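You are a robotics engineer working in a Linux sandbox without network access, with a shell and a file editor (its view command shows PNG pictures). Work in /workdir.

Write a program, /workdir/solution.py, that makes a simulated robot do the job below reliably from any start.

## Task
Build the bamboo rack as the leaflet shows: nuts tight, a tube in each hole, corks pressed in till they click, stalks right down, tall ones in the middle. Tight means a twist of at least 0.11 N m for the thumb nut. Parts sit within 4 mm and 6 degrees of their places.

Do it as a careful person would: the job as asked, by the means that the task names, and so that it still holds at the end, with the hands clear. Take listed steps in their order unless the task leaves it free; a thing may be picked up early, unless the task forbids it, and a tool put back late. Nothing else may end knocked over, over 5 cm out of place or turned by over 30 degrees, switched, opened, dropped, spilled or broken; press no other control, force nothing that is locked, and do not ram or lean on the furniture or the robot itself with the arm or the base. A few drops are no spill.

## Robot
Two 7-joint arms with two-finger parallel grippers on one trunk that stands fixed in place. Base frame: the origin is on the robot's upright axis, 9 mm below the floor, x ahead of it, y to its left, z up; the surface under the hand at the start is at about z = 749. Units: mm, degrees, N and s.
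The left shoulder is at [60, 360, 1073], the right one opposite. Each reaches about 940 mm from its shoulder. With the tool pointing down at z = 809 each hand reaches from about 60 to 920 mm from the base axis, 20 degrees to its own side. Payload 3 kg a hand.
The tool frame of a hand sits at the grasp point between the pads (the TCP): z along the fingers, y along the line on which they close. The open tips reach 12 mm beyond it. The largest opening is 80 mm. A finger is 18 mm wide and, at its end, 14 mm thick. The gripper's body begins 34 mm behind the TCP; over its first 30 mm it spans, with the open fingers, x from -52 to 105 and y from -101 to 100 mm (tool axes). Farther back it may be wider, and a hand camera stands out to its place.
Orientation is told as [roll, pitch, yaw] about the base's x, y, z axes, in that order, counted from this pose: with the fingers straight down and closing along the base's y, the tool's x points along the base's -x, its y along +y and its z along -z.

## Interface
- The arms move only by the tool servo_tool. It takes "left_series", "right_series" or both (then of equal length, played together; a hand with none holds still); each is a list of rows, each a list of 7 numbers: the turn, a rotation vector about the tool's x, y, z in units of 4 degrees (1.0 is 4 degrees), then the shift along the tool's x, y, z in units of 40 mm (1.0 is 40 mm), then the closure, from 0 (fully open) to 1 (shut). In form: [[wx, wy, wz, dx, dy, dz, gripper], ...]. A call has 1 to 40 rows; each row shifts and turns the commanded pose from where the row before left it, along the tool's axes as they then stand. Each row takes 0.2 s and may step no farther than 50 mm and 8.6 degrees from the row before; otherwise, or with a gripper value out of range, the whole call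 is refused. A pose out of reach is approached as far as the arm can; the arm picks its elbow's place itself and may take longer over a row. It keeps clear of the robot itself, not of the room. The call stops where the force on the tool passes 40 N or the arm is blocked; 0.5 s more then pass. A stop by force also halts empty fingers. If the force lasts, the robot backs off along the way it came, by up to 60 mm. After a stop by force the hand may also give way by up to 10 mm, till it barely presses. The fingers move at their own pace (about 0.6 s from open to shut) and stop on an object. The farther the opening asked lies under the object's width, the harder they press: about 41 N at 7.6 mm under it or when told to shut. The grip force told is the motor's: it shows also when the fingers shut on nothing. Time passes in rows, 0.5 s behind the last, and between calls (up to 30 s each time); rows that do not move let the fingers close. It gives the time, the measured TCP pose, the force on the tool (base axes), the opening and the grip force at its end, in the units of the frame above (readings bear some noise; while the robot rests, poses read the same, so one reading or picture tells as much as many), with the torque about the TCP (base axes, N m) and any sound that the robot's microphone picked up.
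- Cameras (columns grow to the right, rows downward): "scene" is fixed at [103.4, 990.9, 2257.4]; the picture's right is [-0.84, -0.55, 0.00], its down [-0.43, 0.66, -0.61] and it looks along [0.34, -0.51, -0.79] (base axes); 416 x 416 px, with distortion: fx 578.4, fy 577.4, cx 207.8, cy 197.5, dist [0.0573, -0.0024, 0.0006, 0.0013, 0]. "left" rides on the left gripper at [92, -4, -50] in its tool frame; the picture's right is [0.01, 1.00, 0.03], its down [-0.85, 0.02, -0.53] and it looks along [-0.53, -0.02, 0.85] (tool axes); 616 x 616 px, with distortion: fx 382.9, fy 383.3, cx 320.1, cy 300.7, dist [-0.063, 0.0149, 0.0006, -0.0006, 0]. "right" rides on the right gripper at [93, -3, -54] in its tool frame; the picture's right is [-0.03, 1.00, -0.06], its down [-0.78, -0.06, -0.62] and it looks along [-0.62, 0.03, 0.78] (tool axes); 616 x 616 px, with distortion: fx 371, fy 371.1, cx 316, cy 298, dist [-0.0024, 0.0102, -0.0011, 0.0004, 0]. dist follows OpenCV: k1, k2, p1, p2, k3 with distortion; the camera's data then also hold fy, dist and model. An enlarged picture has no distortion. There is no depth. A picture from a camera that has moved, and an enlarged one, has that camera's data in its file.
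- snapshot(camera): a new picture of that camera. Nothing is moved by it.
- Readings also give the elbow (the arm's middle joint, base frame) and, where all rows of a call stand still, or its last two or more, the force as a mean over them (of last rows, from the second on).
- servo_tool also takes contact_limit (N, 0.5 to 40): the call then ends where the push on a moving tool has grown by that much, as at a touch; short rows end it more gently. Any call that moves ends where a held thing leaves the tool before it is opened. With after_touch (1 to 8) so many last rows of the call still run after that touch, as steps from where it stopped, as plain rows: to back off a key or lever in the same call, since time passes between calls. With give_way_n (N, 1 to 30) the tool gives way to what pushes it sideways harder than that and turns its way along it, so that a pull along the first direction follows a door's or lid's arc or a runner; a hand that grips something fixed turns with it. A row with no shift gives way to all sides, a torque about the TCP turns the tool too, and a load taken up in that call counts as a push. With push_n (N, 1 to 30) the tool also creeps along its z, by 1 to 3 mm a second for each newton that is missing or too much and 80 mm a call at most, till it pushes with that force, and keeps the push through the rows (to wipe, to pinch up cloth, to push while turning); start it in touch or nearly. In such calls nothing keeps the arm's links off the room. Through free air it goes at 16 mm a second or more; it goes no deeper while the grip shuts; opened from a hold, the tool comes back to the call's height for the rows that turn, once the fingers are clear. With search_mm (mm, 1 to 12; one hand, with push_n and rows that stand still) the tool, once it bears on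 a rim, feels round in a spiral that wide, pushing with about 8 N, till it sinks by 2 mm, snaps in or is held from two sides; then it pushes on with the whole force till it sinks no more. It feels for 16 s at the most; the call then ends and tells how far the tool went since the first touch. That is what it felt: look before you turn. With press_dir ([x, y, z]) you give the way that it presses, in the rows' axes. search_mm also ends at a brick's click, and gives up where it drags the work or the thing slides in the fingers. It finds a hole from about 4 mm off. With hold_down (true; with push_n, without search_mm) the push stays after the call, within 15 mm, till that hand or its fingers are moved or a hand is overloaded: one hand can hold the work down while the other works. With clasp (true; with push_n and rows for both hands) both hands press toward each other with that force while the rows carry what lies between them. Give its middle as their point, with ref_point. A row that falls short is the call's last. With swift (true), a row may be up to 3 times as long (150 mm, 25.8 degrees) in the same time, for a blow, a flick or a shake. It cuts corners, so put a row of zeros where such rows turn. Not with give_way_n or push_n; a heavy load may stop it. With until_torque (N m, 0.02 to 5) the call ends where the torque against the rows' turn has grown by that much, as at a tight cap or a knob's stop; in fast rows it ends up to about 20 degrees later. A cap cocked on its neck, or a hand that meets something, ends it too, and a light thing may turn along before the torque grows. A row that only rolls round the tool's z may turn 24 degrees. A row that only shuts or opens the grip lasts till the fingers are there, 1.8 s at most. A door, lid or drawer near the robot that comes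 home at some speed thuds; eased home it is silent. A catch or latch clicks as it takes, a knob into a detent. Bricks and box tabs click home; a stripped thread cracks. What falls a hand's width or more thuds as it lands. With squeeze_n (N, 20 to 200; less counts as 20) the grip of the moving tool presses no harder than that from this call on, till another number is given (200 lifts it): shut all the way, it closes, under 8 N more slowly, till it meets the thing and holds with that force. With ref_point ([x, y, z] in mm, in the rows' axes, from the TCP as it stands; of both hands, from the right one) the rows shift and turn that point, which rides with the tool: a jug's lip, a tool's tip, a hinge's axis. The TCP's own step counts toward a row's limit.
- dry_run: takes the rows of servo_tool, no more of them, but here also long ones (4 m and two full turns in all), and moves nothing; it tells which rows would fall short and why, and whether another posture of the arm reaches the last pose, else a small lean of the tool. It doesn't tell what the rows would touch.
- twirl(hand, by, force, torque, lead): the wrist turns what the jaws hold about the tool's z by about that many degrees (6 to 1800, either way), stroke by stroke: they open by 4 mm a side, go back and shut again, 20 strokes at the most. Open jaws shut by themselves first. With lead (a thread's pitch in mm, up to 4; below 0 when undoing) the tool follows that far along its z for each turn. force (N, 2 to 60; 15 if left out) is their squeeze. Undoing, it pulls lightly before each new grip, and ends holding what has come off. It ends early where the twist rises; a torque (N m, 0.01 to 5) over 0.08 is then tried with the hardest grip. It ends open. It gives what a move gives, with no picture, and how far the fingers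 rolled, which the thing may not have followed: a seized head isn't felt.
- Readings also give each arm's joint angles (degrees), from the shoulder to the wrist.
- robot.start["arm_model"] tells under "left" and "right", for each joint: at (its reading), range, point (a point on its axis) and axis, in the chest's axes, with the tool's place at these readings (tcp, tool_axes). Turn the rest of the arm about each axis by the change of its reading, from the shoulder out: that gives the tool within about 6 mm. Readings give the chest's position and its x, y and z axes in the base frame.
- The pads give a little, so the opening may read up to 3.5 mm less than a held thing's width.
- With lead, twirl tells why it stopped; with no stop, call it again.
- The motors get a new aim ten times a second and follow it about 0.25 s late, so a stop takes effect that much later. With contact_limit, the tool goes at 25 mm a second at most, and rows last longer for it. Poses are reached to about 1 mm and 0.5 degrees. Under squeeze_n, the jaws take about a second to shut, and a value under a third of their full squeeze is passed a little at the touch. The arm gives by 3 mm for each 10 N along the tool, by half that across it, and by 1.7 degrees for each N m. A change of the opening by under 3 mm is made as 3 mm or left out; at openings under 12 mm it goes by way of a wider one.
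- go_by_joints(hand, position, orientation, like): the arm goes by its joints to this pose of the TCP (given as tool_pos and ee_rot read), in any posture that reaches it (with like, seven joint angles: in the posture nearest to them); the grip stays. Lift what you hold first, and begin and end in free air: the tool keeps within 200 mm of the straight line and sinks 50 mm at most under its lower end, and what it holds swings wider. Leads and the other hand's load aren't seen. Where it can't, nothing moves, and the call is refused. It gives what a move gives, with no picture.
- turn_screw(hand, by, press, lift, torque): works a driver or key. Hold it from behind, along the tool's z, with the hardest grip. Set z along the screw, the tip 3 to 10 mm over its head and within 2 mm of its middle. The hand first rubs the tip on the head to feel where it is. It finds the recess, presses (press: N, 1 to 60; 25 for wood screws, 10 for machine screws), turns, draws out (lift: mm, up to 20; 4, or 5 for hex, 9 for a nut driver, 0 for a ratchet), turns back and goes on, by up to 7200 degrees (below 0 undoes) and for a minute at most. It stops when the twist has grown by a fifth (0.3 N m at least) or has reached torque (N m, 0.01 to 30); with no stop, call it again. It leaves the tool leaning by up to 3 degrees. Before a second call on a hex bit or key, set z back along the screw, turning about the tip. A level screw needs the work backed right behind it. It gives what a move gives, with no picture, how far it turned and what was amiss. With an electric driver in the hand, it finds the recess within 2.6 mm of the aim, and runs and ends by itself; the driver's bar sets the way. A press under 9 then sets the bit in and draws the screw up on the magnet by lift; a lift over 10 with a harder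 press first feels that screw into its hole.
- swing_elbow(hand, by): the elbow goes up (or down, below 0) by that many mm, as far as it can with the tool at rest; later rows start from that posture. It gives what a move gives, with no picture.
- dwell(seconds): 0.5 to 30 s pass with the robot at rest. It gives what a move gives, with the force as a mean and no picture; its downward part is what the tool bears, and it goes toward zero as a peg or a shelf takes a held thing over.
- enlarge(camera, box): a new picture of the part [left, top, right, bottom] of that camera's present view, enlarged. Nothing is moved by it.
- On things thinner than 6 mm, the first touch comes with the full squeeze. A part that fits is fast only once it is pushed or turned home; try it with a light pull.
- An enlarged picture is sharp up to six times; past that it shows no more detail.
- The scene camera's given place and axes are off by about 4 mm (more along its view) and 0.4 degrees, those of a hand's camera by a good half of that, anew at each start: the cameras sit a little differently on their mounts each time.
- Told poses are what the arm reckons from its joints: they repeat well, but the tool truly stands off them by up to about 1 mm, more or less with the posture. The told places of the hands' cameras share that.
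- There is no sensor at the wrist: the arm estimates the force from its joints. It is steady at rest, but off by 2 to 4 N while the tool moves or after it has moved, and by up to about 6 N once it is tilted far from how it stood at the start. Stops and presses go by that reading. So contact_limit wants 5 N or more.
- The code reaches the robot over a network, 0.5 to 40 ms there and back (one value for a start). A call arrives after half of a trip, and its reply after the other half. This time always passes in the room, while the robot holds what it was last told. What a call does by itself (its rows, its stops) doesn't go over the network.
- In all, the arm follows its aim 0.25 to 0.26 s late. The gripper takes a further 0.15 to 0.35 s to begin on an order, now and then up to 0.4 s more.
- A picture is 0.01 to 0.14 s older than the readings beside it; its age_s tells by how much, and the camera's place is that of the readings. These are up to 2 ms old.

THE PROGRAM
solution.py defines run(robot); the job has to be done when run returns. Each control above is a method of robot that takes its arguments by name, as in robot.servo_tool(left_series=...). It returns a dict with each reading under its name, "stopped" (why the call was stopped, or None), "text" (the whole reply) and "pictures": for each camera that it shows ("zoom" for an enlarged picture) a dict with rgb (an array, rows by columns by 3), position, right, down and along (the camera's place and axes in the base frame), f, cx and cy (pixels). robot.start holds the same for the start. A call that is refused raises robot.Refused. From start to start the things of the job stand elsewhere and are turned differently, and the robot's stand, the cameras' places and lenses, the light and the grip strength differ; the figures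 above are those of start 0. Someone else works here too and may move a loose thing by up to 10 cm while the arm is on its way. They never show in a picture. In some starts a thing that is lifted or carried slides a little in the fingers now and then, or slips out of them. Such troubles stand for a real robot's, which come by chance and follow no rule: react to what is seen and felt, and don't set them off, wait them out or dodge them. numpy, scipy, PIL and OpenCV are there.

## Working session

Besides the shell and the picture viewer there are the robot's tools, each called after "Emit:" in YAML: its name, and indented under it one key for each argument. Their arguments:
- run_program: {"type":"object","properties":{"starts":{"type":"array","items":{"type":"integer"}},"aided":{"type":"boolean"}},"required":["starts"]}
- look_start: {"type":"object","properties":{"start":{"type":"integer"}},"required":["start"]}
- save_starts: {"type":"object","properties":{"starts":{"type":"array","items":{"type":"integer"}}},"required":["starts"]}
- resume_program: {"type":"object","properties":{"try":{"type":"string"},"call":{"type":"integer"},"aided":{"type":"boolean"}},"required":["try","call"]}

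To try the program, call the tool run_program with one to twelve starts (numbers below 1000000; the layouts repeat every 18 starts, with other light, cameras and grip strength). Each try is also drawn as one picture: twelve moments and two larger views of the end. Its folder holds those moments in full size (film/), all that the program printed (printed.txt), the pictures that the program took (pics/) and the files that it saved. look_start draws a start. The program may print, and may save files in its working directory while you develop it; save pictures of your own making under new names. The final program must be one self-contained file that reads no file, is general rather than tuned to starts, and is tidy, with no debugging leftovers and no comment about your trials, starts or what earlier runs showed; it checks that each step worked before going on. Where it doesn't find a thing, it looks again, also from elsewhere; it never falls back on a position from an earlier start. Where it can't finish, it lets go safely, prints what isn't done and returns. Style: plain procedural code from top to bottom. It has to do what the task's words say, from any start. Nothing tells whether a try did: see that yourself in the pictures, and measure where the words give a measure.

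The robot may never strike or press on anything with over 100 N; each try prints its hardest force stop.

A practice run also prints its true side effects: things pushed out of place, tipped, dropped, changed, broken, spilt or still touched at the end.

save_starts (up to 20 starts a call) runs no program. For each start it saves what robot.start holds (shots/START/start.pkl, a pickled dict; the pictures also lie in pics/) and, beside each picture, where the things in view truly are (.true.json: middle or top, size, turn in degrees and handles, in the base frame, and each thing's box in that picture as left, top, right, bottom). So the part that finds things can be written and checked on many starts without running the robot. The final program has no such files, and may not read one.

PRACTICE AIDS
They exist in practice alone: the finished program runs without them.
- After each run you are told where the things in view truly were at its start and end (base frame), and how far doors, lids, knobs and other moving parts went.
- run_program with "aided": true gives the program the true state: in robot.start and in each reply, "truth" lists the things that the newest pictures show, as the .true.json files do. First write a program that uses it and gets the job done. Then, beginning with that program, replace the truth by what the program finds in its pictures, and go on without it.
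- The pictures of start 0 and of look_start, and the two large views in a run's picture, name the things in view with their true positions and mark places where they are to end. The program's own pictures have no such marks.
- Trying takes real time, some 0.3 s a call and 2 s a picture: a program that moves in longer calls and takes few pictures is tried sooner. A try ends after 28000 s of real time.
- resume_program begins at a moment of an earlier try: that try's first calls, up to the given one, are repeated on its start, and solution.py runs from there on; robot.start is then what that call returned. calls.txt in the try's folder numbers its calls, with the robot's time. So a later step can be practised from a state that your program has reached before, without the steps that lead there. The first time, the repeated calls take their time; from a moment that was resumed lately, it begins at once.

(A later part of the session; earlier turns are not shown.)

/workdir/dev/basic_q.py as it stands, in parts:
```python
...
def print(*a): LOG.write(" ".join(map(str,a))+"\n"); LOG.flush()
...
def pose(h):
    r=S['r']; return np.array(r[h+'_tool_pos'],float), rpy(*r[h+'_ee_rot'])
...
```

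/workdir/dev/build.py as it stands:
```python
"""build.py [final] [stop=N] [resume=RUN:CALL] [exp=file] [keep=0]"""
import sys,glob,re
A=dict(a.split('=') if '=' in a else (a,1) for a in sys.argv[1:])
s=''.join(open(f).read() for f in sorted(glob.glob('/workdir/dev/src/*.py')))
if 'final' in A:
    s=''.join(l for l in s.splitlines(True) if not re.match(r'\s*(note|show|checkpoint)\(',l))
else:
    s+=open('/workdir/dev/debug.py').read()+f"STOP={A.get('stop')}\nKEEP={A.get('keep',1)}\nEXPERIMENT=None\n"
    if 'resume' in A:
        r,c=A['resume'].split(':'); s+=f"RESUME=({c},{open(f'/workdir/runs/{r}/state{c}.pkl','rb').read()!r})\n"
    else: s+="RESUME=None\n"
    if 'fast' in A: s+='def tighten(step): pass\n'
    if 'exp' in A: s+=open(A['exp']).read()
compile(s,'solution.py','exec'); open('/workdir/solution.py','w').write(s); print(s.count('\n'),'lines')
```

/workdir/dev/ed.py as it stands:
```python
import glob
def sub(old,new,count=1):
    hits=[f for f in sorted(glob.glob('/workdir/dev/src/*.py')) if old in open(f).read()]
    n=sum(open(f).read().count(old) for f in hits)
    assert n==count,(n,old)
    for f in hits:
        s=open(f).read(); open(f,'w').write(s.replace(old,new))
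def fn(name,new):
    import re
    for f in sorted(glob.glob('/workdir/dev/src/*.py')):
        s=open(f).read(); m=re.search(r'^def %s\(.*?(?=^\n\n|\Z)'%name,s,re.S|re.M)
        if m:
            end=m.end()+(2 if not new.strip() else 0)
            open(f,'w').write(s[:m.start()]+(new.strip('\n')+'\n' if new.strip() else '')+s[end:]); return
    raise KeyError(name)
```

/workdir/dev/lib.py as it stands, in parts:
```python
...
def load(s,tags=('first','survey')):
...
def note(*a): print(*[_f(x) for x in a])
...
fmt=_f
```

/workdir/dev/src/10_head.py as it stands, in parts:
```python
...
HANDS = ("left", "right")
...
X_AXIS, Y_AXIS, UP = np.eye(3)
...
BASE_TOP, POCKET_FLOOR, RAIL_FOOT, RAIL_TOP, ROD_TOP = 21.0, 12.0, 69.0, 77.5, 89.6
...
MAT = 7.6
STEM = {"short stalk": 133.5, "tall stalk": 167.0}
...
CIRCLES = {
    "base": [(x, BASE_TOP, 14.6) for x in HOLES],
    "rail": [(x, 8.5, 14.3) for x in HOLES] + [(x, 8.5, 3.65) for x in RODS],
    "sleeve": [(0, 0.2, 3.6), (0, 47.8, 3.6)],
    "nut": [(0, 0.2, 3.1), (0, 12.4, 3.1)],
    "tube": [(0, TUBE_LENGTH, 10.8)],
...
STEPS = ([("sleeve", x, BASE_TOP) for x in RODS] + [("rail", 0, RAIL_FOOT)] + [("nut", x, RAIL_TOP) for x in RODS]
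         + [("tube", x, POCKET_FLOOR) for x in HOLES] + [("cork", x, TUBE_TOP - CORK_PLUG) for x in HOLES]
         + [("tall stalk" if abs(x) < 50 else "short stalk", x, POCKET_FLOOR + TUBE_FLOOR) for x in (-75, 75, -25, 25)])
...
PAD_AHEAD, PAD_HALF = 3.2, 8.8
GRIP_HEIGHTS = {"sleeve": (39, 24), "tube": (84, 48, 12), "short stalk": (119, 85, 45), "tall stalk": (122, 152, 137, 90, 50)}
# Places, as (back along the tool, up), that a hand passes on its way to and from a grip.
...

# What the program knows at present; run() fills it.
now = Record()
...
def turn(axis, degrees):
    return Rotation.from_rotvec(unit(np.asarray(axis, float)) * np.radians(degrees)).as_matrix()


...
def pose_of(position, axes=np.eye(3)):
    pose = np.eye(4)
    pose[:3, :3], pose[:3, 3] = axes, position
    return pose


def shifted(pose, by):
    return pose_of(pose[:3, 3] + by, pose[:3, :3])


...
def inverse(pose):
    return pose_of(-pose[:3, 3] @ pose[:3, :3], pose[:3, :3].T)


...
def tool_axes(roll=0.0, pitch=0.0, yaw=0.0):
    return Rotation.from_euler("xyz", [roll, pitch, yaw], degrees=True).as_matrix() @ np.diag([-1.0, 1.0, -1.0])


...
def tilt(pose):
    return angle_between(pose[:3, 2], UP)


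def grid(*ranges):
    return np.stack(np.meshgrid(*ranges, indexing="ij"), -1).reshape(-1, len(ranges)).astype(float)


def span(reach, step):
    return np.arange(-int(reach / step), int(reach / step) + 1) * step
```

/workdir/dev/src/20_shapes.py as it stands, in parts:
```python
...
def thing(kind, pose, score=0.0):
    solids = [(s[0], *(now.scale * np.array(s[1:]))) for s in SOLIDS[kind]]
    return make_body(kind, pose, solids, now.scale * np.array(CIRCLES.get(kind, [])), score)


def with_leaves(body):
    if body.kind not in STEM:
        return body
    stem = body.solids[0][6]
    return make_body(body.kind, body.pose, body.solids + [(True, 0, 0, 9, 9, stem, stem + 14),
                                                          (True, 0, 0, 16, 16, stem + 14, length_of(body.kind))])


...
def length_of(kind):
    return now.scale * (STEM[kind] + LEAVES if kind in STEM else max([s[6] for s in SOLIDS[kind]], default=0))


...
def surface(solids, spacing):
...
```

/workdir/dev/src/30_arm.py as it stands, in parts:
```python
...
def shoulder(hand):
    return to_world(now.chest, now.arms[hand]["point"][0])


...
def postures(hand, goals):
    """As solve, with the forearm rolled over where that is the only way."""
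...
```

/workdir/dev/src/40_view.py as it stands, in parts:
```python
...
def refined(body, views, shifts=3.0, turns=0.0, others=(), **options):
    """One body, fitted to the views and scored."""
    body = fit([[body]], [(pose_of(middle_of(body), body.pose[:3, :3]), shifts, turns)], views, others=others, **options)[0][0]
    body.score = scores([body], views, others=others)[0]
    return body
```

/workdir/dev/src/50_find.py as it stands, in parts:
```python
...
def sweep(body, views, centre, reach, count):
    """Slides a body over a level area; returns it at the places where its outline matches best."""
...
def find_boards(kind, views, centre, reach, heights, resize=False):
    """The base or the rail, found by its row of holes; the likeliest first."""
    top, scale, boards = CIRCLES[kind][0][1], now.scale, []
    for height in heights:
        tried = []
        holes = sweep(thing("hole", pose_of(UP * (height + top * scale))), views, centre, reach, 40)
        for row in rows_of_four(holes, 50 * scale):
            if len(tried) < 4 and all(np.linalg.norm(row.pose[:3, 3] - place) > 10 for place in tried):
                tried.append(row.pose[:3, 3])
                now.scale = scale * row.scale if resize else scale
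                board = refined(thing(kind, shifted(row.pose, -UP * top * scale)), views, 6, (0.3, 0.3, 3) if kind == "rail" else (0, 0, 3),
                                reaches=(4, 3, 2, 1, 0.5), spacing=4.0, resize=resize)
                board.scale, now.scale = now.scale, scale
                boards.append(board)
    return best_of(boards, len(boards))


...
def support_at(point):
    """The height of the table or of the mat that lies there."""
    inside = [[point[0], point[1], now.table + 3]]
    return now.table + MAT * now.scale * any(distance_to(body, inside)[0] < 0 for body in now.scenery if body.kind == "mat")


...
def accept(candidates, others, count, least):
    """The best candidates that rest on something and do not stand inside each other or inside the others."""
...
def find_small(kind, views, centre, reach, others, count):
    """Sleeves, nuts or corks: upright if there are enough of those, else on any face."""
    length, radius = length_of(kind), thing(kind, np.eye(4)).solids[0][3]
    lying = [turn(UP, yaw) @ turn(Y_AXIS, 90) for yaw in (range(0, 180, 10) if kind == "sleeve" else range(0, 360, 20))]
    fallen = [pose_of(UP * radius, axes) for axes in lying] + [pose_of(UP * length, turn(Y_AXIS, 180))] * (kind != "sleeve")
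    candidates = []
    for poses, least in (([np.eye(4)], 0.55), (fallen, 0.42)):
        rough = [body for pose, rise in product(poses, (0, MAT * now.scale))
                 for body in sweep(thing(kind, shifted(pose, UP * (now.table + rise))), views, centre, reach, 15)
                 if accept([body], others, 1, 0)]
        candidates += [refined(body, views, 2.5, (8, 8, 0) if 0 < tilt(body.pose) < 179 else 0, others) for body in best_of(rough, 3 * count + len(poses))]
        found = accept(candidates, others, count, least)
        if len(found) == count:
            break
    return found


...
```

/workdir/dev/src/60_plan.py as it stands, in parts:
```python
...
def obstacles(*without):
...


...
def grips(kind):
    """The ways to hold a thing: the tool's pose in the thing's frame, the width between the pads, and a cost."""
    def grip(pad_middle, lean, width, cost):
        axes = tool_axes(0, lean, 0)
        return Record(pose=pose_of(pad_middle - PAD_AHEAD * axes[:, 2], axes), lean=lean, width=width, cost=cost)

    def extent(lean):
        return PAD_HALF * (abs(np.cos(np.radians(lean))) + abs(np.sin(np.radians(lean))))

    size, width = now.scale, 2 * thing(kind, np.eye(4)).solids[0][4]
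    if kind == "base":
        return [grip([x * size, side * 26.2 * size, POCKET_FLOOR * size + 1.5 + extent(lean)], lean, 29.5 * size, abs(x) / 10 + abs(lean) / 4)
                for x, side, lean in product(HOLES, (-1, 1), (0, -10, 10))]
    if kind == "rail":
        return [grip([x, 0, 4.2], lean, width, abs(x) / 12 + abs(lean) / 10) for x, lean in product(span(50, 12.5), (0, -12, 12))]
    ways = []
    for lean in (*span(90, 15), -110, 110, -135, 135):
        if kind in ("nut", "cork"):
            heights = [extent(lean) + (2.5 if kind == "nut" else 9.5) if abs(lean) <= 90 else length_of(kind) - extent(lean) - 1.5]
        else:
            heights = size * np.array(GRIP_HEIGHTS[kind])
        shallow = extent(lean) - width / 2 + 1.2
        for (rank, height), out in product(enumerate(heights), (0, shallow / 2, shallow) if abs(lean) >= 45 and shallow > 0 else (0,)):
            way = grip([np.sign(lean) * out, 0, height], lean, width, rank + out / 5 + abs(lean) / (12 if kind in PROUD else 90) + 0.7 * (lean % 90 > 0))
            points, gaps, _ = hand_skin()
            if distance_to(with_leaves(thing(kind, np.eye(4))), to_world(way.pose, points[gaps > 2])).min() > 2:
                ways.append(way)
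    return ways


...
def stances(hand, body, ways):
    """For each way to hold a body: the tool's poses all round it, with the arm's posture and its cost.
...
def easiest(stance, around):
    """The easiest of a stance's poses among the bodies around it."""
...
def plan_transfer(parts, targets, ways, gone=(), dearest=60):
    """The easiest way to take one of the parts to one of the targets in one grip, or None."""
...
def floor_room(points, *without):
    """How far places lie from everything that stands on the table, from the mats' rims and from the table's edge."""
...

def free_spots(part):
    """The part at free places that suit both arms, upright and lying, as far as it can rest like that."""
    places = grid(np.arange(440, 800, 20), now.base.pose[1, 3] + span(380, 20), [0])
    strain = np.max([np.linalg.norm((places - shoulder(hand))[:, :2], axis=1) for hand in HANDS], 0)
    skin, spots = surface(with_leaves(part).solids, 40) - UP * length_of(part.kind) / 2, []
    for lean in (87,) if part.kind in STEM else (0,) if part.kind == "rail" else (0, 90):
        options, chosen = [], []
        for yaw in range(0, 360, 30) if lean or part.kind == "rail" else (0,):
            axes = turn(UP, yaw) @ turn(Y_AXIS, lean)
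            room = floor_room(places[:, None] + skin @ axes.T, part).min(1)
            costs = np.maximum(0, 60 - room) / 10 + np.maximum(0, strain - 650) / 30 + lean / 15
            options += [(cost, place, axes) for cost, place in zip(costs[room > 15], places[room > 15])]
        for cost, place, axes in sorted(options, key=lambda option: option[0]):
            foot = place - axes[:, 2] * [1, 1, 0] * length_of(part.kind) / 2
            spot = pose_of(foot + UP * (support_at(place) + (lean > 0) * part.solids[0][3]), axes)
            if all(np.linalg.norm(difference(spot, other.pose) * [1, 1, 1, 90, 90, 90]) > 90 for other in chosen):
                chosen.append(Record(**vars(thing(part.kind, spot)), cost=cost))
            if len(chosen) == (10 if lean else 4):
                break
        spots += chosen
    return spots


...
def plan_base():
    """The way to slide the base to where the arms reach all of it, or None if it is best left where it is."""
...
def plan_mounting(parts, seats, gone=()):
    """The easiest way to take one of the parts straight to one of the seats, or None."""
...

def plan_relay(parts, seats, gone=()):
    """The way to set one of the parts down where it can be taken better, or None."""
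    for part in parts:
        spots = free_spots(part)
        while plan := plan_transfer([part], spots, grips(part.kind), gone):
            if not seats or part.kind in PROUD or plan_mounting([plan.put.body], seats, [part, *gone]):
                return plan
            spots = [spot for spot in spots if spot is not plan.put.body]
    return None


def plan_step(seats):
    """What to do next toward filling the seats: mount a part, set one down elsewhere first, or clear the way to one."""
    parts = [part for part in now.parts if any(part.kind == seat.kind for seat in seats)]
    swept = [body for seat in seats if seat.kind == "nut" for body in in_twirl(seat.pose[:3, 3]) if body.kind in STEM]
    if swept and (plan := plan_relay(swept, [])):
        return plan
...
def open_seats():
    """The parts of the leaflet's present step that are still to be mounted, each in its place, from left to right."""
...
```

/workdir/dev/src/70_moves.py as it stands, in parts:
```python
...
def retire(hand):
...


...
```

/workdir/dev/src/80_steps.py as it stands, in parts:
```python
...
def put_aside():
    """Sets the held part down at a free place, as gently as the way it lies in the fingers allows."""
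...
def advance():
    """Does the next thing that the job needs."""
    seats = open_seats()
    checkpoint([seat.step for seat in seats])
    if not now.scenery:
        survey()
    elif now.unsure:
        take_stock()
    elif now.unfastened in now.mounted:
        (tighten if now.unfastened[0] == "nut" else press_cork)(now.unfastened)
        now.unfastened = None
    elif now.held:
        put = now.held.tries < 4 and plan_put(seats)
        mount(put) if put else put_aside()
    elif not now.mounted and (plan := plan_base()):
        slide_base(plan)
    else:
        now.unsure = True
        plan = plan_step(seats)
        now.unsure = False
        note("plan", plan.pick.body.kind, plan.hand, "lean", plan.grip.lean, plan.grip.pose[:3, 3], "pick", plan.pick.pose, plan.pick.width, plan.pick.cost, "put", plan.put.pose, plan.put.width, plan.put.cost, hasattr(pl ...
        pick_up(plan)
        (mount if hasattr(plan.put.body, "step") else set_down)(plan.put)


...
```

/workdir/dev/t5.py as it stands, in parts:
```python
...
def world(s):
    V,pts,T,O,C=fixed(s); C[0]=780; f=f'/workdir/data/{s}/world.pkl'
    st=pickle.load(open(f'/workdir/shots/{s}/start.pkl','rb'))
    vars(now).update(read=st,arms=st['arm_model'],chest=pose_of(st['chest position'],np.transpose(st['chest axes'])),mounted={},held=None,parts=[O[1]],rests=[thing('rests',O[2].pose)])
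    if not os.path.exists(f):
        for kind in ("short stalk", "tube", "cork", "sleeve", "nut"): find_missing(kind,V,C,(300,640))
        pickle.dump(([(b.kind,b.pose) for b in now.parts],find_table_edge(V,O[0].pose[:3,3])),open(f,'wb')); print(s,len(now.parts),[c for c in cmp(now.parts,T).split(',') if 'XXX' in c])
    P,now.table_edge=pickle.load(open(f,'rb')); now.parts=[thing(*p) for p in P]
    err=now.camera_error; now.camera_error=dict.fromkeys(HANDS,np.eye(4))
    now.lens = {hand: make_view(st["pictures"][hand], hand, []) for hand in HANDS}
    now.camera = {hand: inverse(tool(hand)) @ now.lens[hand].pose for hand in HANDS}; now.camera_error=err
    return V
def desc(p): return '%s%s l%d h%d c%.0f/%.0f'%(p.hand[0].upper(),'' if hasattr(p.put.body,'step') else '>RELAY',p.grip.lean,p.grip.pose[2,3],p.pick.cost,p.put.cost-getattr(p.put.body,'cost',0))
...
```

```bash
cd /workdir/dev; cat > t7.py <<'E'
from t5 import *
world(2)
b=[p for p in now.parts if p.kind=='tube' and tilt(p.pose)>10][0]; b.may_swing=True; now.parts=[b]
for st in stances('left',b,grips('tube')):
    k=st.costs.argmin(); ok=np.isfinite(st.costs)
    print(st.way.lean,round(st.way.pose[2,3]),'w%.0f'%st.width,'c%.1f'%st.costs[k],'min roll %.0f'%np.degrees(np.arcsin(abs(st.poses[ok,2,1]).min())),easiest(st,obstacles(b)).cost,end=' | ')
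print()
sh=shoulder('left')
for lean in (0,10,15,20,25,30,40,50,60):
    R=np.arange(700,1000,2.); P=[pose_of([sh[0]+r,sh[1],now.table+16],tool_axes(0,-lean,0)) for r in R]
    a,c=postures('left',P); print(lean,P[0][0,2].round(2),R[np.isfinite(c)].max(),a[np.isfinite(c)][-1])
E
python3 t7.py; for n in 2 20; do python3 - <<E
import json,glob
for t in json.load(open(glob.glob('/workdir/shots/$n/pics/*scene*.true.json')[0])):
    if not isinstance(t,dict): print(t); continue
    if 'tube' in t['name']: print($n,t)
E
done | cut -c1-200
```

```text
-90 86 w28 c18.6 min roll 50 inf | -90 49 w28 c15.2 min roll 40 inf | -90 12 w28 c13.9 min roll 30 inf | -75 50 w28 c17.6 min roll 50 inf | -75 13 w28 c15.3 min roll 40 inf | 75 50 w28 c19.1 min roll 50 inf | 75 13 w28 c16.4 min roll 40 inf | 90 86 w28 c19.5 min roll 50 inf | 90 49 w28 c16.0 min roll 40 inf | 90 12 w28 c14.5 min roll 30 inf | -110 85 w28 c18.5 min roll 40 inf | -110 48 w28 c16.2 min roll 30 inf | -110 11 w28 c15.5 min roll 20 inf | 110 85 w28 c18.2 min roll 40 inf | 110 48 w28 c15.4 min roll 30 inf | 110 11 w28 c14.2 min roll 20 inf | -135 10 w28 c18.8 min roll 50 inf | 135 10 w28 c16.6 min roll 30 inf | -90 49 w39 c22.2 min roll 60 inf | -90 12 w39 c19.0 min roll 40 inf | 90 49 w39 c25.3 min roll 60 inf | 90 12 w39 c20.2 min roll 40 inf | -110 85 w39 c22.1 min roll 50 inf | -110 48 w39 c18.2 min roll 30 inf | -110 11 w39 c17.0 min roll 20 inf | 110 85 w39 c23.1 min roll 50 inf | 110 48 w39 c18.9 min roll 30 inf | 110 11 w39 c17.6 min roll 20 inf | -135 10 w39 c20.0 min roll 10 inf | 135 10 w39 c18.3 min roll 10 inf | -90 86 w39 c22.6 min roll 50 inf | -90 49 w39 c19.5 min roll 30 inf | -90 12 w39 c18.6 min roll 30 inf | -75 87 w39 c22.7 min roll 50 inf | -75 50 w39 c19.4 min roll 40 inf | -75 13 w39 c18.1 min roll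 30 inf | -60 51 w39 c21.1 min roll 50 inf | 60 51 w39 c22.4 min roll 50 inf | 75 87 w39 c23.5 min roll 50 inf | 75 50 w39 c20.1 min roll 40 inf | 75 13 w39 c18.5 min roll 30 inf | 90 86 w39 c22.7 min roll 50 inf | 90 49 w39 c19.1 min roll 30 inf | 90 12 w39 c17.8 min roll 30 inf | -110 48 w39 c24.4 min roll 60 inf | -110 11 w39 c22.4 min roll 50 inf | 110 48 w39 c20.8 min roll 40 inf | 110 11 w39 c19.5 min roll 30 inf | -110 48 w57 c23.4 min roll 30 inf | -110 11 w57 c20.9 min roll 20 inf | 110 48 w57 c24.7 min roll 30 inf | 110 11 w57 c21.9 min roll 20 inf | -135 10 w57 c20.3 min roll 0 inf | 135 10 w57 c20.5 min roll 0 inf | -90 49 w57 c27.7 min roll 60 inf | -90 12 w57 c26.3 min roll 50 inf | -75 87 w57 c28.2 min roll 50 inf | -75 50 w57 c24.2 min roll 30 inf | -75 13 w57 c23.0 min roll 20 inf | -60 51 w57 c23.4 min roll 30 inf | 60 51 w57 c23.9 min roll 30 inf | 75 87 w57 c27.3 min roll 50 inf | 75 50 w57 c22.9 min roll 30 inf | 75 13 w57 c21.4 min roll 20 inf | 90 86 w57 c27.1 min roll 50 inf | 90 49 w57 c23.9 min roll 40 inf | 90 12 w57 c22.6 min roll 30 inf | -110 48 w57 c30.7 min roll 70 inf | -110 11 w57 c28.2 min roll 50 inf | 110 48 w57 c29.5 min roll 70 inf | 110 11 w57 c26.5 min roll 50 inf | 
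0 0.0 792.0 [ 0.02 75.2   0.   43.04  0.01 61.77 -0.  ]
10 0.17 828.0 [ 0.02 80.01  0.   36.87  0.01 53.13 -0.  ]
15 0.26 842.0 [ 0.02 81.11  0.   36.55  0.01 47.35 -0.  ]
20 0.34 854.0 [ 0.02 81.88  0.   37.06  0.01 41.07 -0.  ]
25 0.42 866.0 [ 0.02 84.56  0.   34.19  0.01 36.25 -0.  ]
30 0.5 874.0 [ 0.02 84.97  0.   35.76  0.01 29.28 -0.  ]
40 0.64 886.0 [ 0.02 88.56  0.   34.22  0.01 17.23 -0.  ]
50 0.77 888.0 [ 0.02 91.28  0.   34.85  0.01  3.87 -0.01]
60 0.87 878.0 [  0.02  92.3    0.    39.19   0.   -11.48  -0.  ]
time_s
things
time_s
things
```

```bash
cd /workdir/dev; cat > _e.py <<'E'
from ed import *
sub('shallow = extent(lean) - width / 2 + 1.2','shallow = extent(lean) - min(width / 2 - 1.2, 5)')
sub('if abs(lean) >= 45 and shallow > 0 else','if abs(lean) >= 45 else')
sub('"tube": (84, 48, 12)','"tube": (84, 48, 22, 12)')
E
python3 _e.py; cat > t7.py <<'E'
from t5 import *
world(2)
b=[p for p in now.parts if p.kind=='tube' and tilt(p.pose)>10][0]; b.may_swing=True; now.parts=[b]
for st in stances('left',b,grips('tube')):
    e=easiest(st,obstacles(b))
    if e.cost<99: print(st.way.lean,st.way.pose[:3,3].round(),'w%.0f %.0f'%(st.width,e.width),'c%.1f'%e.cost,fmt(e.pose),'roll %.2f'%e.pose[2,1],postures('left',e.pose)[0].round())
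E
python3 t7.py;  python3 t5.py 2
```

```text
135 [10.  0. 47.] w57 71 c23.9 <[931.4 435.7 763.8] z[0.57 0.4 -0.72] x35> roll 0.00 [[  -1.   82.   -8.   41.  -43.   25. -110.]]
135 [10.  0. 20.] w57 71 c23.9 <[924.6 409.9 764.2] z[0.57 0.4 -0.72] x35> roll 0.00 [[   2.   79.   -8.   48.  -46.   24. -104.]]
2 50s BASE [-75.  15.  60.] L>RELAY l0 h25 c9/8; strain 0.0; SLEEV L l0 h43 c7/8; L l0 h43 c8/9; RAIL L l0 h7 c9/8; NUT R l0 h14 c6/8; R l0 h14 c6/7; TUBE L l-15 h89 c9/7; L l-15 h89 c9/8; L l45 h88 c12/11; FAIL(no tube can be taken)
```

```bash
cd /workdir/dev; cat > t7.py <<'E'
from t5 import *
world(2); p=plan_base(); now.base=thing('base',p.put.body.pose)
b=[p for p in now.parts if p.kind=='tube' and tilt(p.pose)>10][0]; b.may_swing=True; now.parts=[b]+[p for p in now.parts if p.kind in ('cork',*STEM)]
for k in range(8): s=open_seats()[0]; now.mounted[s.step]=inverse(now.base.pose)@s.pose
W=[w for w in grips('tube') if w.lean==135 and w.pose[0,3]>9 and 15<w.pose[2,3]<60]
for sp in free_spots(b):
    t=time.time(); p=plan_transfer([b],[sp],W,dearest=200); m=plan_mounting([sp],open_seats(),[b])
    print(fmt(sp.pose),round(sp.cost,1),p and (desc(p),p.cost),m and desc(m),round(time.time()-t))
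E
python3 t7.py
```

```text
<[580 -69.9 742.3] z[0 0 1] x0> 2.6 None R l0 h89 c9/8 2
<[780 10.1 742.3] z[0 0 1] x0> 5.3 None L l-15 h89 c14/8 1
<[540 -169.9 742.3] z[0 0 1] x0> 5.8 None R l0 h89 c12/8 2
<[640 210.1 742.3] z[0 0 1] x0> 6.3 None L l0 h89 c13/8 2
<[580 -0.39 756.1] z[0 -1 0] x-90> 9.8 None None 3
<[580 -99.3 756.1] z[0 1 0] x90> 9.9 None None 3
<[535.3 -172.7 756.1] z[0.5 0.87 0] x71> 11.5 ('L>RELAY l135 h20 c24/10', np.float64(51.35640552359298)) None 4
<[584.7 -87 756.1] z[-0.5 -0.87 0] x-104> 11.5 None R l-45 h88 c20/11 3
<[804.7 -12.7 756.1] z[-0.5 0.87 0] x116> 11.6 None None 2
<[755.3 73 756.1] z[0.5 -0.87 0] x-56> 11.6 None None 2
<[822.8 65.4 756.1] z[-0.87 0.5 0] x132> 12.9 None None 3
<[755.3 27.3 756.1] z[0.5 0.87 0] x71> 13.2 None None 3
<[804.7 113 756.1] z[-0.5 -0.87 0] x-104> 13.3 None None 3
<[540 -259.3 756.1] z[0 1 0] x90> 13.3 None R l-45 h88 c23/11 4
```

```bash
cd /workdir/dev; cat > _e.py <<'E'
from ed import *
fn('free_spots','''
def free_spots(part):
    """The part, upright and lying as far as it can rest like that, at free places that suit one arm or both."""
    places = grid(np.arange(440, 800, 20), now.middle + span(560, 20), [0])
    left, right = (np.maximum(0, abs(np.hypot(*(places - shoulder(hand)).T[:2]) - 600) - 60) / 30 for hand in HANDS)
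    skin, spots = surface(with_leaves(part).solids, 40) - UP * length_of(part.kind) / 2, []
    for lean in (87,) if part.kind in STEM else (0,) if part.kind == "rail" else (0, 90):
        for yaw in range(0, 360, 30) if lean or part.kind == "rail" else (0,):
            axes = turn(UP, yaw) @ turn(Y_AXIS, lean)
            room = floor_room(places[:, None] + skin @ axes.T, part).min(1)
            costs = np.where(room > 15, np.maximum(0, 60 - room) / 10 + lean / 15, np.inf)
            for k in {(costs + strain).argmin() for strain in (left + right, left + right / 10, right + left / 10)}:
                foot = places[k] - axes[:, 2] * [1, 1, 0] * length_of(part.kind) / 2
                spot = pose_of(foot + UP * (support_at(places[k]) + (lean > 0) * part.solids[0][3]), axes)
                spots.append(Record(**vars(thing(part.kind, spot)), cost=costs[k] + (left[k] + right[k]) / 3))
    return [spot for spot in spots if np.isfinite(spot.cost)]
''')
fn('plan_relay','''
def plan_relay(parts, seats, gone=()):
    """The way to set one of the parts down where it can be taken better, or None."""
    def onward(spot):
        plan = plan_mounting([spot], seats, [part, *gone])
        if plan:
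            return plan.cost / 2
        return 25 if tilt(spot.pose) > 5 and plan_transfer([spot], upright, ways, [part, *gone]) else np.inf

    for part in parts:
        spots, ways = free_spots(part), grips(part.kind)
        upright = [spot for spot in spots if tilt(spot.pose) < 5]
        if plan := plan_transfer([part], spots, ways, gone, 100, onward if seats else None):
            return plan
    return None
''')
fn('plan_transfer','''
def plan_transfer(parts, targets, ways, gone=(), dearest=60, onward=None):
    """The easiest way to take one of the parts to one of the targets in one grip, or None.

    onward gives the further cost of getting on from a target.
    """
    options, best = [], None
    for hand in HANDS:
        picks = [stance for part in parts for stance in stances(hand, part, ways)]
        if len(targets) > 6:
            picks = [pick for pick in picks if easiest(pick, obstacles(pick.body, *gone)).cost < dearest]
        usable = [way for way in ways if any(pick.way is way for pick in picks)]
        puts = [stance for target in targets if usable for stance in stances(hand, target, usable)]
        options += [(pick.way.cost + pick.costs.min() + put.costs.min(), pick, put)
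                    for pick, put in product(picks, puts) if pick.way is put.way]
    for least, pick, put in sorted(options, key=lambda option: option[0]):
        limit, around = dearest - getattr(put.body, "onward", 0), [pick.body, *gone]
        if least > limit - 0.5:
            continue
        cost = pick.way.cost + easiest(pick, obstacles(*around)).cost
        if cost + put.costs.min() < limit and cost + easiest(put, obstacles(*around)).cost < limit:
            if onward and not hasattr(put.body, "onward"):
                put.body.onward = onward(put.body)
            cost += put.best.cost + getattr(put.body, "onward", 0)
            if cost < dearest:
                dearest, best = cost, Record(hand=pick.hand, grip=pick.way, pick=pick.best, put=put.best, cost=cost)
    return best
''')
sub('''            return plan.cost / 2
        return 25 if''','''            return max(0, plan.cost - 26) / 2
        return 15 if''')
E
python3 _e.py; (python3 t5.py 2 16 7 14 0 > /tmp/a.txt &  python3 t5.py 5 4 13 15 > /tmp/b.txt; wait); cat /tmp/a.txt /tmp/b.txt | sed -E 's/[LR] l(0|-15|15) h[0-9]+ c[0-9]\/[0-9]; //g'
```

```text
Traceback (most recent call last):
  File "/workdir/dev/t5.py", line 25, in <module>
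    try: p=plan_step(seats)
           ~~~~~~~~~^^^^^^^
  File "/workdir/dev/src/60_plan.py", line 293, in plan_step
    plan = plan_mounting(chosen, seats) or plan_relay(chosen, seats)
                                           ~~~~~~~~~~^^^^^^^^^^^^^^^
  File "/workdir/dev/src/60_plan.py", line 276, in plan_relay
    spots, ways = free_spots(part), grips(part.kind)
                  ~~~~~~~~~~^^^^^^
  File "/workdir/dev/src/60_plan.py", line 215, in free_spots
    places = grid(np.arange(440, 800, 20), now.middle + span(560, 20), [0])
                                           ^^^^^^^^^^
AttributeError: 'types.SimpleNamespace' object has no attribute 'middle'
Traceback (most recent call last):
  File "/workdir/dev/t5.py", line 25, in <module>
    try: p=plan_step(seats)
           ~~~~~~~~~^^^^^^^
  File "/workdir/dev/src/60_plan.py", line 293, in plan_step
    plan = plan_mounting(chosen, seats) or plan_relay(chosen, seats)
                                           ~~~~~~~~~~^^^^^^^^^^^^^^^
  File "/workdir/dev/src/60_plan.py", line 276, in plan_relay
    spots, ways = free_spots(part), grips(part.kind)
                  ~~~~~~~~~~^^^^^^
  File "/workdir/dev/src/60_plan.py", line 215, in free_spots
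    places = grid(np.arange(440, 800, 20), now.middle + span(560, 20), [0])
                                           ^^^^^^^^^^
AttributeError: 'types.SimpleNamespace' object has no attribute 'middle'
```

```bash
cd /workdir/dev; python3 - <<'E'
from ed import *
sub('now.middle + span(560, 20)','now.middle + span(400, 20)')
E
sed -i 's/vars(now).update(read=st,/vars(now).update(middle=C[1],read=st,/' t5.py; (python3 t5.py 2 16 7 14 0 > /tmp/a.txt &  python3 t5.py 5 4 13 15 > /tmp/b.txt; wait); cat /tmp/a.txt /tmp/b.txt | sed -E 's/[LR] l(0|-15|15) h[0-9]+ c[0-9]\/[0-9]; //g'
```

```text
2 106s BASE [-75.  15.  60.] L>RELAY l0 h25 c9/8; strain 0.0; SLEEV RAIL NUT TUBE L l45 h88 c12/11; L>RELAY l135 h47 c24/8 49s; L>RELAY l90 h86 c8/9 11s; CORK SHORT R>RELAY l90 h122 c11/7 10s; CORK SHORT R l90 h122 c7/11; TALL  R l90 h125 c8/13; SHORT R l75 h123 c8/11; TALL  R l90 h156 c9/14
16 175s BASE [-120.  -45.   60.] L>RELAY l0 h25 c9/7; strain 0.0; SLEEV RAIL NUT TUBE L>RELAY l-75 h49 c9/8 132s; L l-45 h87 c8/17; CORK R l-15 h23 c10/7; SHORT R>RELAY l90 h120 c9/8; CORK R l0 h21 c10/7; SHORT R l90 h120 c8/10; TALL  R l90 h153 c9/8; R l-90 h153 c9/9; SHORT R l-75 h121 c11/11
7 50s BASE [ 0.  0. 30.] L>RELAY l0 h25 c8/8; strain 0.0; SLEEV L l0 h43 c10/9; RAIL NUT R l90 h11 c7/9; TUBE CORK R l45 h24 c12/8; SHORT R l90 h123 c10/10; TALL  R l60 h159 c11/9; SHORT R l75 h124 c9/11; TALL  R>RELAY l135 h49 c15/8 14s; R l-90 h157 c7/16
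14 73s BASE [-30.   0. -10.] L>RELAY l0 h25 c8/8; strain 0.0; SLEEV TUBE L>RELAY l0 h86 c8/8 12s; SLEEV RAIL NUT TUBE CORK R l15 h23 c10/8; R l45 h24 c22/8; SHORT R l75 h118 c9/12; R l90 h117 c9/11; TALL  R>RELAY l-90 h49 c11/7 19s; L l90 h120 c9/10; R l75 h151 c24/14
0 57s BASE [-30. -15. -30.] R>RELAY l0 h25 c9/9; strain 0.0; SLEEV RAIL L l0 h7 c10/7; NUT R l45 h17 c16/9; TUBE CORK R l0 h21 c12/8; SHORT R>RELAY l90 h122 c9/8; CORK SHORT R l90 h122 c8/11; TALL  R l90 h155 c9/10; R l90 h155 c10/10; SHORT R>RELAY l75 h47 c15/8 19s; R l90 h122 c8/11
5 163s strain 6.5; SLEEV L l30 h40 c10/9; RAIL NUT TUBE L>RELAY l135 h44 c11/8 109s; R l-45 h83 c10/16; CORK L l-30 h24 c10/8; R l60 h23 c9/10; SHORT R>RELAY l90 h114 c12/9; CORK R l45 h24 c9/12; SHORT L l-75 h115 c7/12; TALL  R l75 h147 c9/11; R l60 h148 c10/11; SHORT L>RELAY l-45 h117 c16/9 15s; L l90 h114 c8/13
4 82s BASE [-60. -30. -20.] R>RELAY l0 h25 c10/9; strain 0.0; SLEEV L l-30 h41 c9/8; RAIL L l0 h7 c11/7; NUT TUBE L l90 h82 c9/15; L>RELAY l-60 h84 c12/11 37s; CORK R l0 h21 c15/8; SHORT R l90 h116 c9/11; TALL  R l75 h149 c10/9; R l75 h149 c14/9; SHORT R>RELAY l110 h115 c12/8 9s; R l90 h116 c9/11
13 60s BASE [-105.   45.  -10.] R>RELAY l0 h25 c9/8; strain 0.0; SLEEV TUBE L>RELAY l0 h86 c9/8; RAIL NUT TUBE CORK SHORT R l90 h117 c10/11; TALL  R l-90 h150 c10/14; R>RELAY l-90 h88 c14/7 16s; L l90 h120 c10/11; SHORT R l75 h118 c16/11
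15 33s BASE [-60.   0.   0.] L>RELAY l0 h25 c9/8; strain 4.0; SLEEV RAIL L l0 h7 c10/7; NUT TUBE CORK L l-30 h24 c9/7; R>RELAY l-15 h23 c16/8; SHORT L l90 h118 c12/10; TALL  L l90 h121 c11/8; R l90 h151 c13/11; SHORT L l90 h118 c14/9
```

```bash
cd /workdir/dev; cat > _e.py <<'E'
from ed import *
fn('build','''
def undone():
    """What the job still lacks, in words."""
    lacking = [f"a {step[0]} is not in its place" for step in STEPS if step not in now.mounted]
    return lacking + ([f"a {now.unfastened[0]} is not fast"] if now.unfastened else [])


def build():
    """Works until the job is done or no longer gets on; then lets go and takes the hands away."""
    fruitless = 0
    while undone() and fruitless < PATIENCE:
        before = len(undone())
        try:
            advance()
        except (Setback, now.robot.Refused) as setback:
            print("Trying again:", setback)
            note("SETBACK", setback)
        fruitless = 0 if len(undone()) < before else fruitless + 1
    with suppress(Setback, now.robot.Refused):
        if now.held:
            put_aside()
    for hand in HANDS:
        with suppress(Setback, now.robot.Refused):
            retire(hand)
    print("Not done: " + "; ".join(undone()) if undone() else "The rack is built.")
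''')
sub('''# What the program knows at present''','''# After this many moves that bring the job no further, the program gives up.
PATIENCE = 18

# What the program knows at present''')
sub("elif now.unfastened in now.mounted:","elif now.unfastened:")
sub('''                board = refined(thing(kind, shifted(row.pose, -UP * top * scale)), views, 6, (0.3, 0.3, 3) if kind == "rail" else (0, 0, 3),
                                reaches=(4, 3, 2, 1, 0.5), spacing=4.0, resize=resize)
''','''                board = thing(kind, shifted(row.pose, -UP * top * scale))
                board = refined(board, views, 6, (slant, slant, 3), reaches=(4, 3, 2, 1, 0.5), spacing=4.0, resize=resize)
''')
sub('''    top, scale, boards = CIRCLES[kind][0][1], now.scale, []
''','''    top, scale, boards = CIRCLES[kind][0][1], now.scale, []
    slant = 0 if kind == "base" else 0.3 if resize else 5
''')
sub('''    candidates = []
    for poses, least in (([np.eye(4)], 0.55), (fallen, 0.42)):
        rough = [body for pose, rise in product(poses, (0, MAT * now.scale))
                 for body in sweep(thing(kind, shifted(pose, UP * (now.table + rise))), views, centre, reach, 15)
                 if accept([body], others, 1, 0)]
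''','''    on_table = [(rise, centre, reach) for rise in (0, MAT)]
    on_rack = [(rise, now.base.pose[:3, 3], (130, 130)) for rise in (POCKET_FLOOR, BASE_TOP, RAIL_TOP)]
    candidates, upright = [], [np.eye(4)]
    for poses, areas, least in ((upright, on_table, 0.55), (fallen, on_table, 0.42), (upright + fallen, on_rack, 0.42)):
        rough = [body for pose, (rise, *area) in product(poses, areas)
                 for body in sweep(thing(kind, shifted(pose, UP * (now.table + rise * now.scale))), views, *area, 15)
                 if accept([body], others, 1, 0)]
''')
E
python3 _e.py; python3 build.py
```

```text
1920 lines
```

Emit:
run_program:
  starts: [38,41,52]

```text
start 38: the program ran to its end; ended at 1308 s after 836 calls; force stops 0; side effects: ps base on the floor; ps sleeve1 on the floor; ps sleeve2 on the floor; ps rail on the floor; ps nut2 on the floor; picture: runs/024_start38/film.png
truly, at the start (base frame, mm): rack base middle [732.0, -4.0, 789.0], turned -134.0 degrees; brass sleeve middle [694.0, 196.0, 775.0], turned 107.0 degrees; brass sleeve middle [786.0, 385.0, 775.0], turned -28.0 degrees; tube rail middle [812.0, 273.0, 765.0], turned -105.0 degrees; glass tube middle [931.0, 437.0, 756.0], turned 166.0 degrees; glass tube middle [961.0, 319.0, 800.0], turned 46.0 degrees; glass tube middle [890.0, 221.0, 800.0], turned -30.0 degrees; glass tube middle [837.0, 159.0, 800.0], turned 106.0 degrees; short bamboo stalk middle [768.0, -240.0, 841.0], turned -109.0 degrees; tall bamboo stalk middle [672.0, -221.0, 757.0], turned 39.0 degrees; tall bamboo stalk middle [711.0, -463.0, 758.0], turned -161.0 degrees; short bamboo stalk middle [744.0, -408.0, 841.0], turned -13.0 degrees; thumb nut middle [594.0, -285.0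, 757.0], turned 38.0 degrees; thumb nut middle [534.0, -331.0, 749.0], turned -17.0 degrees; cork middle [727.0, -257.0, 761.0], turned 168.0 degrees; cork middle [661.0, -274.0, 761.0], turned 68.0 degrees
truly, at the end (base frame, mm): rack base middle [615.0, 192.0, 35.0], turned 18.0 degrees; brass sleeve middle [505.0, 156.0, 34.0], turned -157.0 degrees; brass sleeve middle [725.0, 229.0, 34.0], turned 15.0 degrees; tube rail middle [606.0, 219.0, 25.0], turned -162.0 degrees; glass tube middle [931.0, 437.0, 756.0], turned 166.0 degrees; glass tube middle [961.0, 319.0, 800.0], turned 46.0 degrees; glass tube middle [890.0, 221.0, 800.0], turned -30.0 degrees; glass tube middle [837.0, 159.0, 800.0], turned 106.0 degrees; short bamboo stalk middle [768.0, -240.0, 840.0], turned -109.0 degrees; tall bamboo stalk middle [672.0, -221.0, 757.0], turned 39.0 degrees; tall bamboo stalk middle [711.0, -463.0, 758.0], turned -161.0 degrees; short bamboo stalk middle [744.0, -408.0, 840.0], turned -13.0 degrees; thumb nut middle [595.0, -284.0, 757.0], turned 32.0 degrees; cork middle [727.0, -257.0, 761.0], turned 168.0 degrees; cork middle [661.0, -274.0, 761.0], turned 68.0 degrees; cork middle [648.0, -337.0, 761.0], turned -68.0 degrees
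Trying again: something is in the way of the nut
Trying again: the nut slipped out
Trying again: a nut would not go down
Trying again: a nut would not go down
Trying again: a nut would not go down
Trying again: a nut would not go down
Trying again: a nut would not go down
Trying again: a nut would not go down
Trying again: a nut would not go down
Trying again: a nut would not go down
Trying again: a nut would not go down
Trying again: a nut would not go down
Trying again: a nut would not go down
Trying again: a nut would not go down
Trying again: a nut would not go down
Trying again: a nut would not go down
Trying again: a nut would not go down
Trying again: a nut would not go down
Not done: a tube is not in its place; a tube is not in its place; a tube is not in its place; a tube is not in its place; a cork is not in its place; a cork is not in its place; a cork is not in its place; a cork is not in its place; a short stalk is not in its place; a short stalk is not in its place; a tall stalk is not in its place; a tall stalk is not in its place; a nut is not fast

start 41: the program ran to its end; ended at 1056 s after 441 calls; force stops 0; side effects: none; picture: runs/024_start41/film.png
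truly, at the start (base frame, mm): rack base middle [743.0, 208.0, 781.0], turned -62.0 degrees; brass sleeve middle [708.0, 503.0, 768.0], turned 7.0 degrees; brass sleeve middle [540.0, 405.0, 768.0], turned 169.0 degrees; tube rail middle [650.0, 494.0, 759.0], turned -92.0 degrees; glass tube middle [859.0, 592.0, 750.0], turned 87.0 degrees; glass tube middle [735.0, 519.0, 792.0], turned 61.0 degrees; glass tube middle [819.0, 537.0, 784.0], turned 44.0 degrees; glass tube middle [831.0, 475.0, 784.0], turned 1.0 degrees; short bamboo stalk middle [846.0, -55.0, 752.0], turned -151.0 degrees; tall bamboo stalk middle [831.0, -127.0, 846.0], turned 30.0 degrees; tall bamboo stalk middle [828.0, -243.0, 846.0], turned 62.0 degrees; short bamboo stalk middle [811.0, -195.0, 830.0], turned -112.0 degrees; thumb nut middle [685.0, -35.0, 751.0], turned -138.0 degrees; thumb nut middle [675.0, -181.0, 751.0], turned 30.0 degrees; cork middle [775.0, -50.0, 755.0], turned 95.0 degrees; cork middle [772.0, -102.0, 755.0], turned 60.0 degrees
truly, at the end (base frame, mm): rack base middle [566.0, 332.0, 780.0], turned 161.0 degrees; brass sleeve middle [669.0, 297.0, 782.0], turned 12.0 degrees; tube rail middle [565.0, 332.0, 808.0], turned 161.0 degrees; glass tube middle [859.0, 592.0, 750.0], turned 87.0 degrees; glass tube middle [738.0, 522.0, 792.0], turned 59.0 degrees; glass tube middle [819.0, 537.0, 784.0], turned 44.0 degrees; glass tube middle [831.0, 475.0, 784.0], turned 1.0 degrees; short bamboo stalk middle [849.0, -53.0, 752.0], turned -152.0 degrees; tall bamboo stalk middle [831.0, -127.0, 846.0], turned 30.0 degrees; tall bamboo stalk middle [827.0, -242.0, 846.0], turned 62.0 degrees; short bamboo stalk middle [811.0, -195.0, 830.0], turned -112.0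 degrees; thumb nut middle [669.0, 297.0, 819.0], turned 75.0 degrees; thumb nut middle [619.0, 31.0, 744.0], turned 37.0 degrees; cork middle [775.0, -50.0, 755.0], turned 95.0 degrees; cork middle [772.0, -102.0, 755.0], turned 60.0 degrees; cork middle [767.0, -197.0, 755.0], turned 19.0 degrees
Trying again: the rack is not where it was
Trying again: the nut would not go in
Trying again: the nut would not go in
Trying again: the nut would not go in
Trying again: the nut would not go in
Trying again: the nut would not go in
Trying again: the nut would not go in
Trying again: the nut would not go in
Trying again: the nut would not go in
Trying again: the nut would not go in
Trying again: the nut would not go in
Trying again: the nut would not go in
Trying again: the nut would not go in
Trying again: the nut would not go in
Not done: a nut is not in its place; a tube is not in its place; a tube is not in its place; a tube is not in its place; a tube is not in its place; a cork is not in its place; a cork is not in its place; a cork is not in its place; a cork is not in its place; a short stalk is not in its place; a short stalk is not in its place; a tall stalk is not in its place; a tall stalk is not in its place

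start 52: the program ran to its end; ended at 1613 s after 738 calls; force stops 1, the hardest at 40 N; side effects: none; picture: runs/024_start52/film.png
truly, at the start (base frame, mm): rack base middle [684.0, 112.0, 787.0], turned 27.0 degrees; brass sleeve middle [785.0, 271.0, 766.0], turned -80.0 degrees; brass sleeve middle [718.0, 560.0, 773.0], turned 54.0 degrees; tube rail middle [683.0, 436.0, 763.0], turned -79.0 degrees; glass tube middle [811.0, 521.0, 798.0], turned -90.0 degrees; glass tube middle [884.0, 387.0, 776.0], turned 130.0 degrees; glass tube middle [775.0, 424.0, 798.0], turned 24.0 degrees; glass tube middle [853.0, 302.0, 790.0], turned 122.0 degrees; short bamboo stalk middle [766.0, -66.0, 756.0], turned 165.0 degrees; tall bamboo stalk middle [785.0, -164.0, 854.0], turned -63.0 degrees; tall bamboo stalk middle [797.0, -328.0, 754.0], turned 114.0 degrees; short bamboo stalk middle [782.0, -246.0, 838.0], turned 113.0 degrees; thumb nut middle [604.0, -128.0, 755.0], turned 37.0 degrees; thumb nut middle [568.0, -208.0, 748.0], turned -86.0 degrees; cork middle [641.0, -82.0, 759.0], turned -111.0 degrees; cork middle [742.0, -225.0, 759.0], turned 36.0 degrees
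truly, at the end (base frame, mm): rack base middle [558.0, 76.0, 787.0], turned 80.0 degrees; brass sleeve middle [539.0, -36.0, 787.0], turned -113.0 degrees; tube rail middle [558.0, 76.0, 816.0], turned -100.0 degrees; glass tube middle [562.0, 102.0, 802.0], turned -152.0 degrees; glass tube middle [544.0, 0.0, 802.0], turned -111.0 degrees; glass tube middle [571.0, 150.0, 802.0], turned -41.0 degrees; glass tube middle [555.0, 52.0, 802.0], turned 70.0 degrees; short bamboo stalk middle [545.0, 0.0, 847.0], turned -153.0 degrees; tall bamboo stalk middle [562.0, 103.0, 863.0], turned -13.0 degrees; tall bamboo stalk middle [555.0, 52.0, 863.0], turned -137.0 degrees; short bamboo stalk middle [571.0, 151.0, 846.0], turned 5.0 degrees; thumb nut middle [577.0, 189.0, 826.0], turned -42.0 degrees; thumb nut middle [539.0, -36.0, 826.0], turned -148.0 degrees; cork middle [571.0, 150.0, 852.0], turned -74.0 degrees; cork middle [544.0, 0.0, 852.0], turned 63.0 degrees; cork middle [562.0, 102.0, 852.0], turned -117.0 degrees
Trying again: the rack is not where it was
Trying again: the nut slipped out
Trying again: the nut slipped out
Trying again: the rack is not where it was
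Trying again: the cork would not go in
The rack is built.
```

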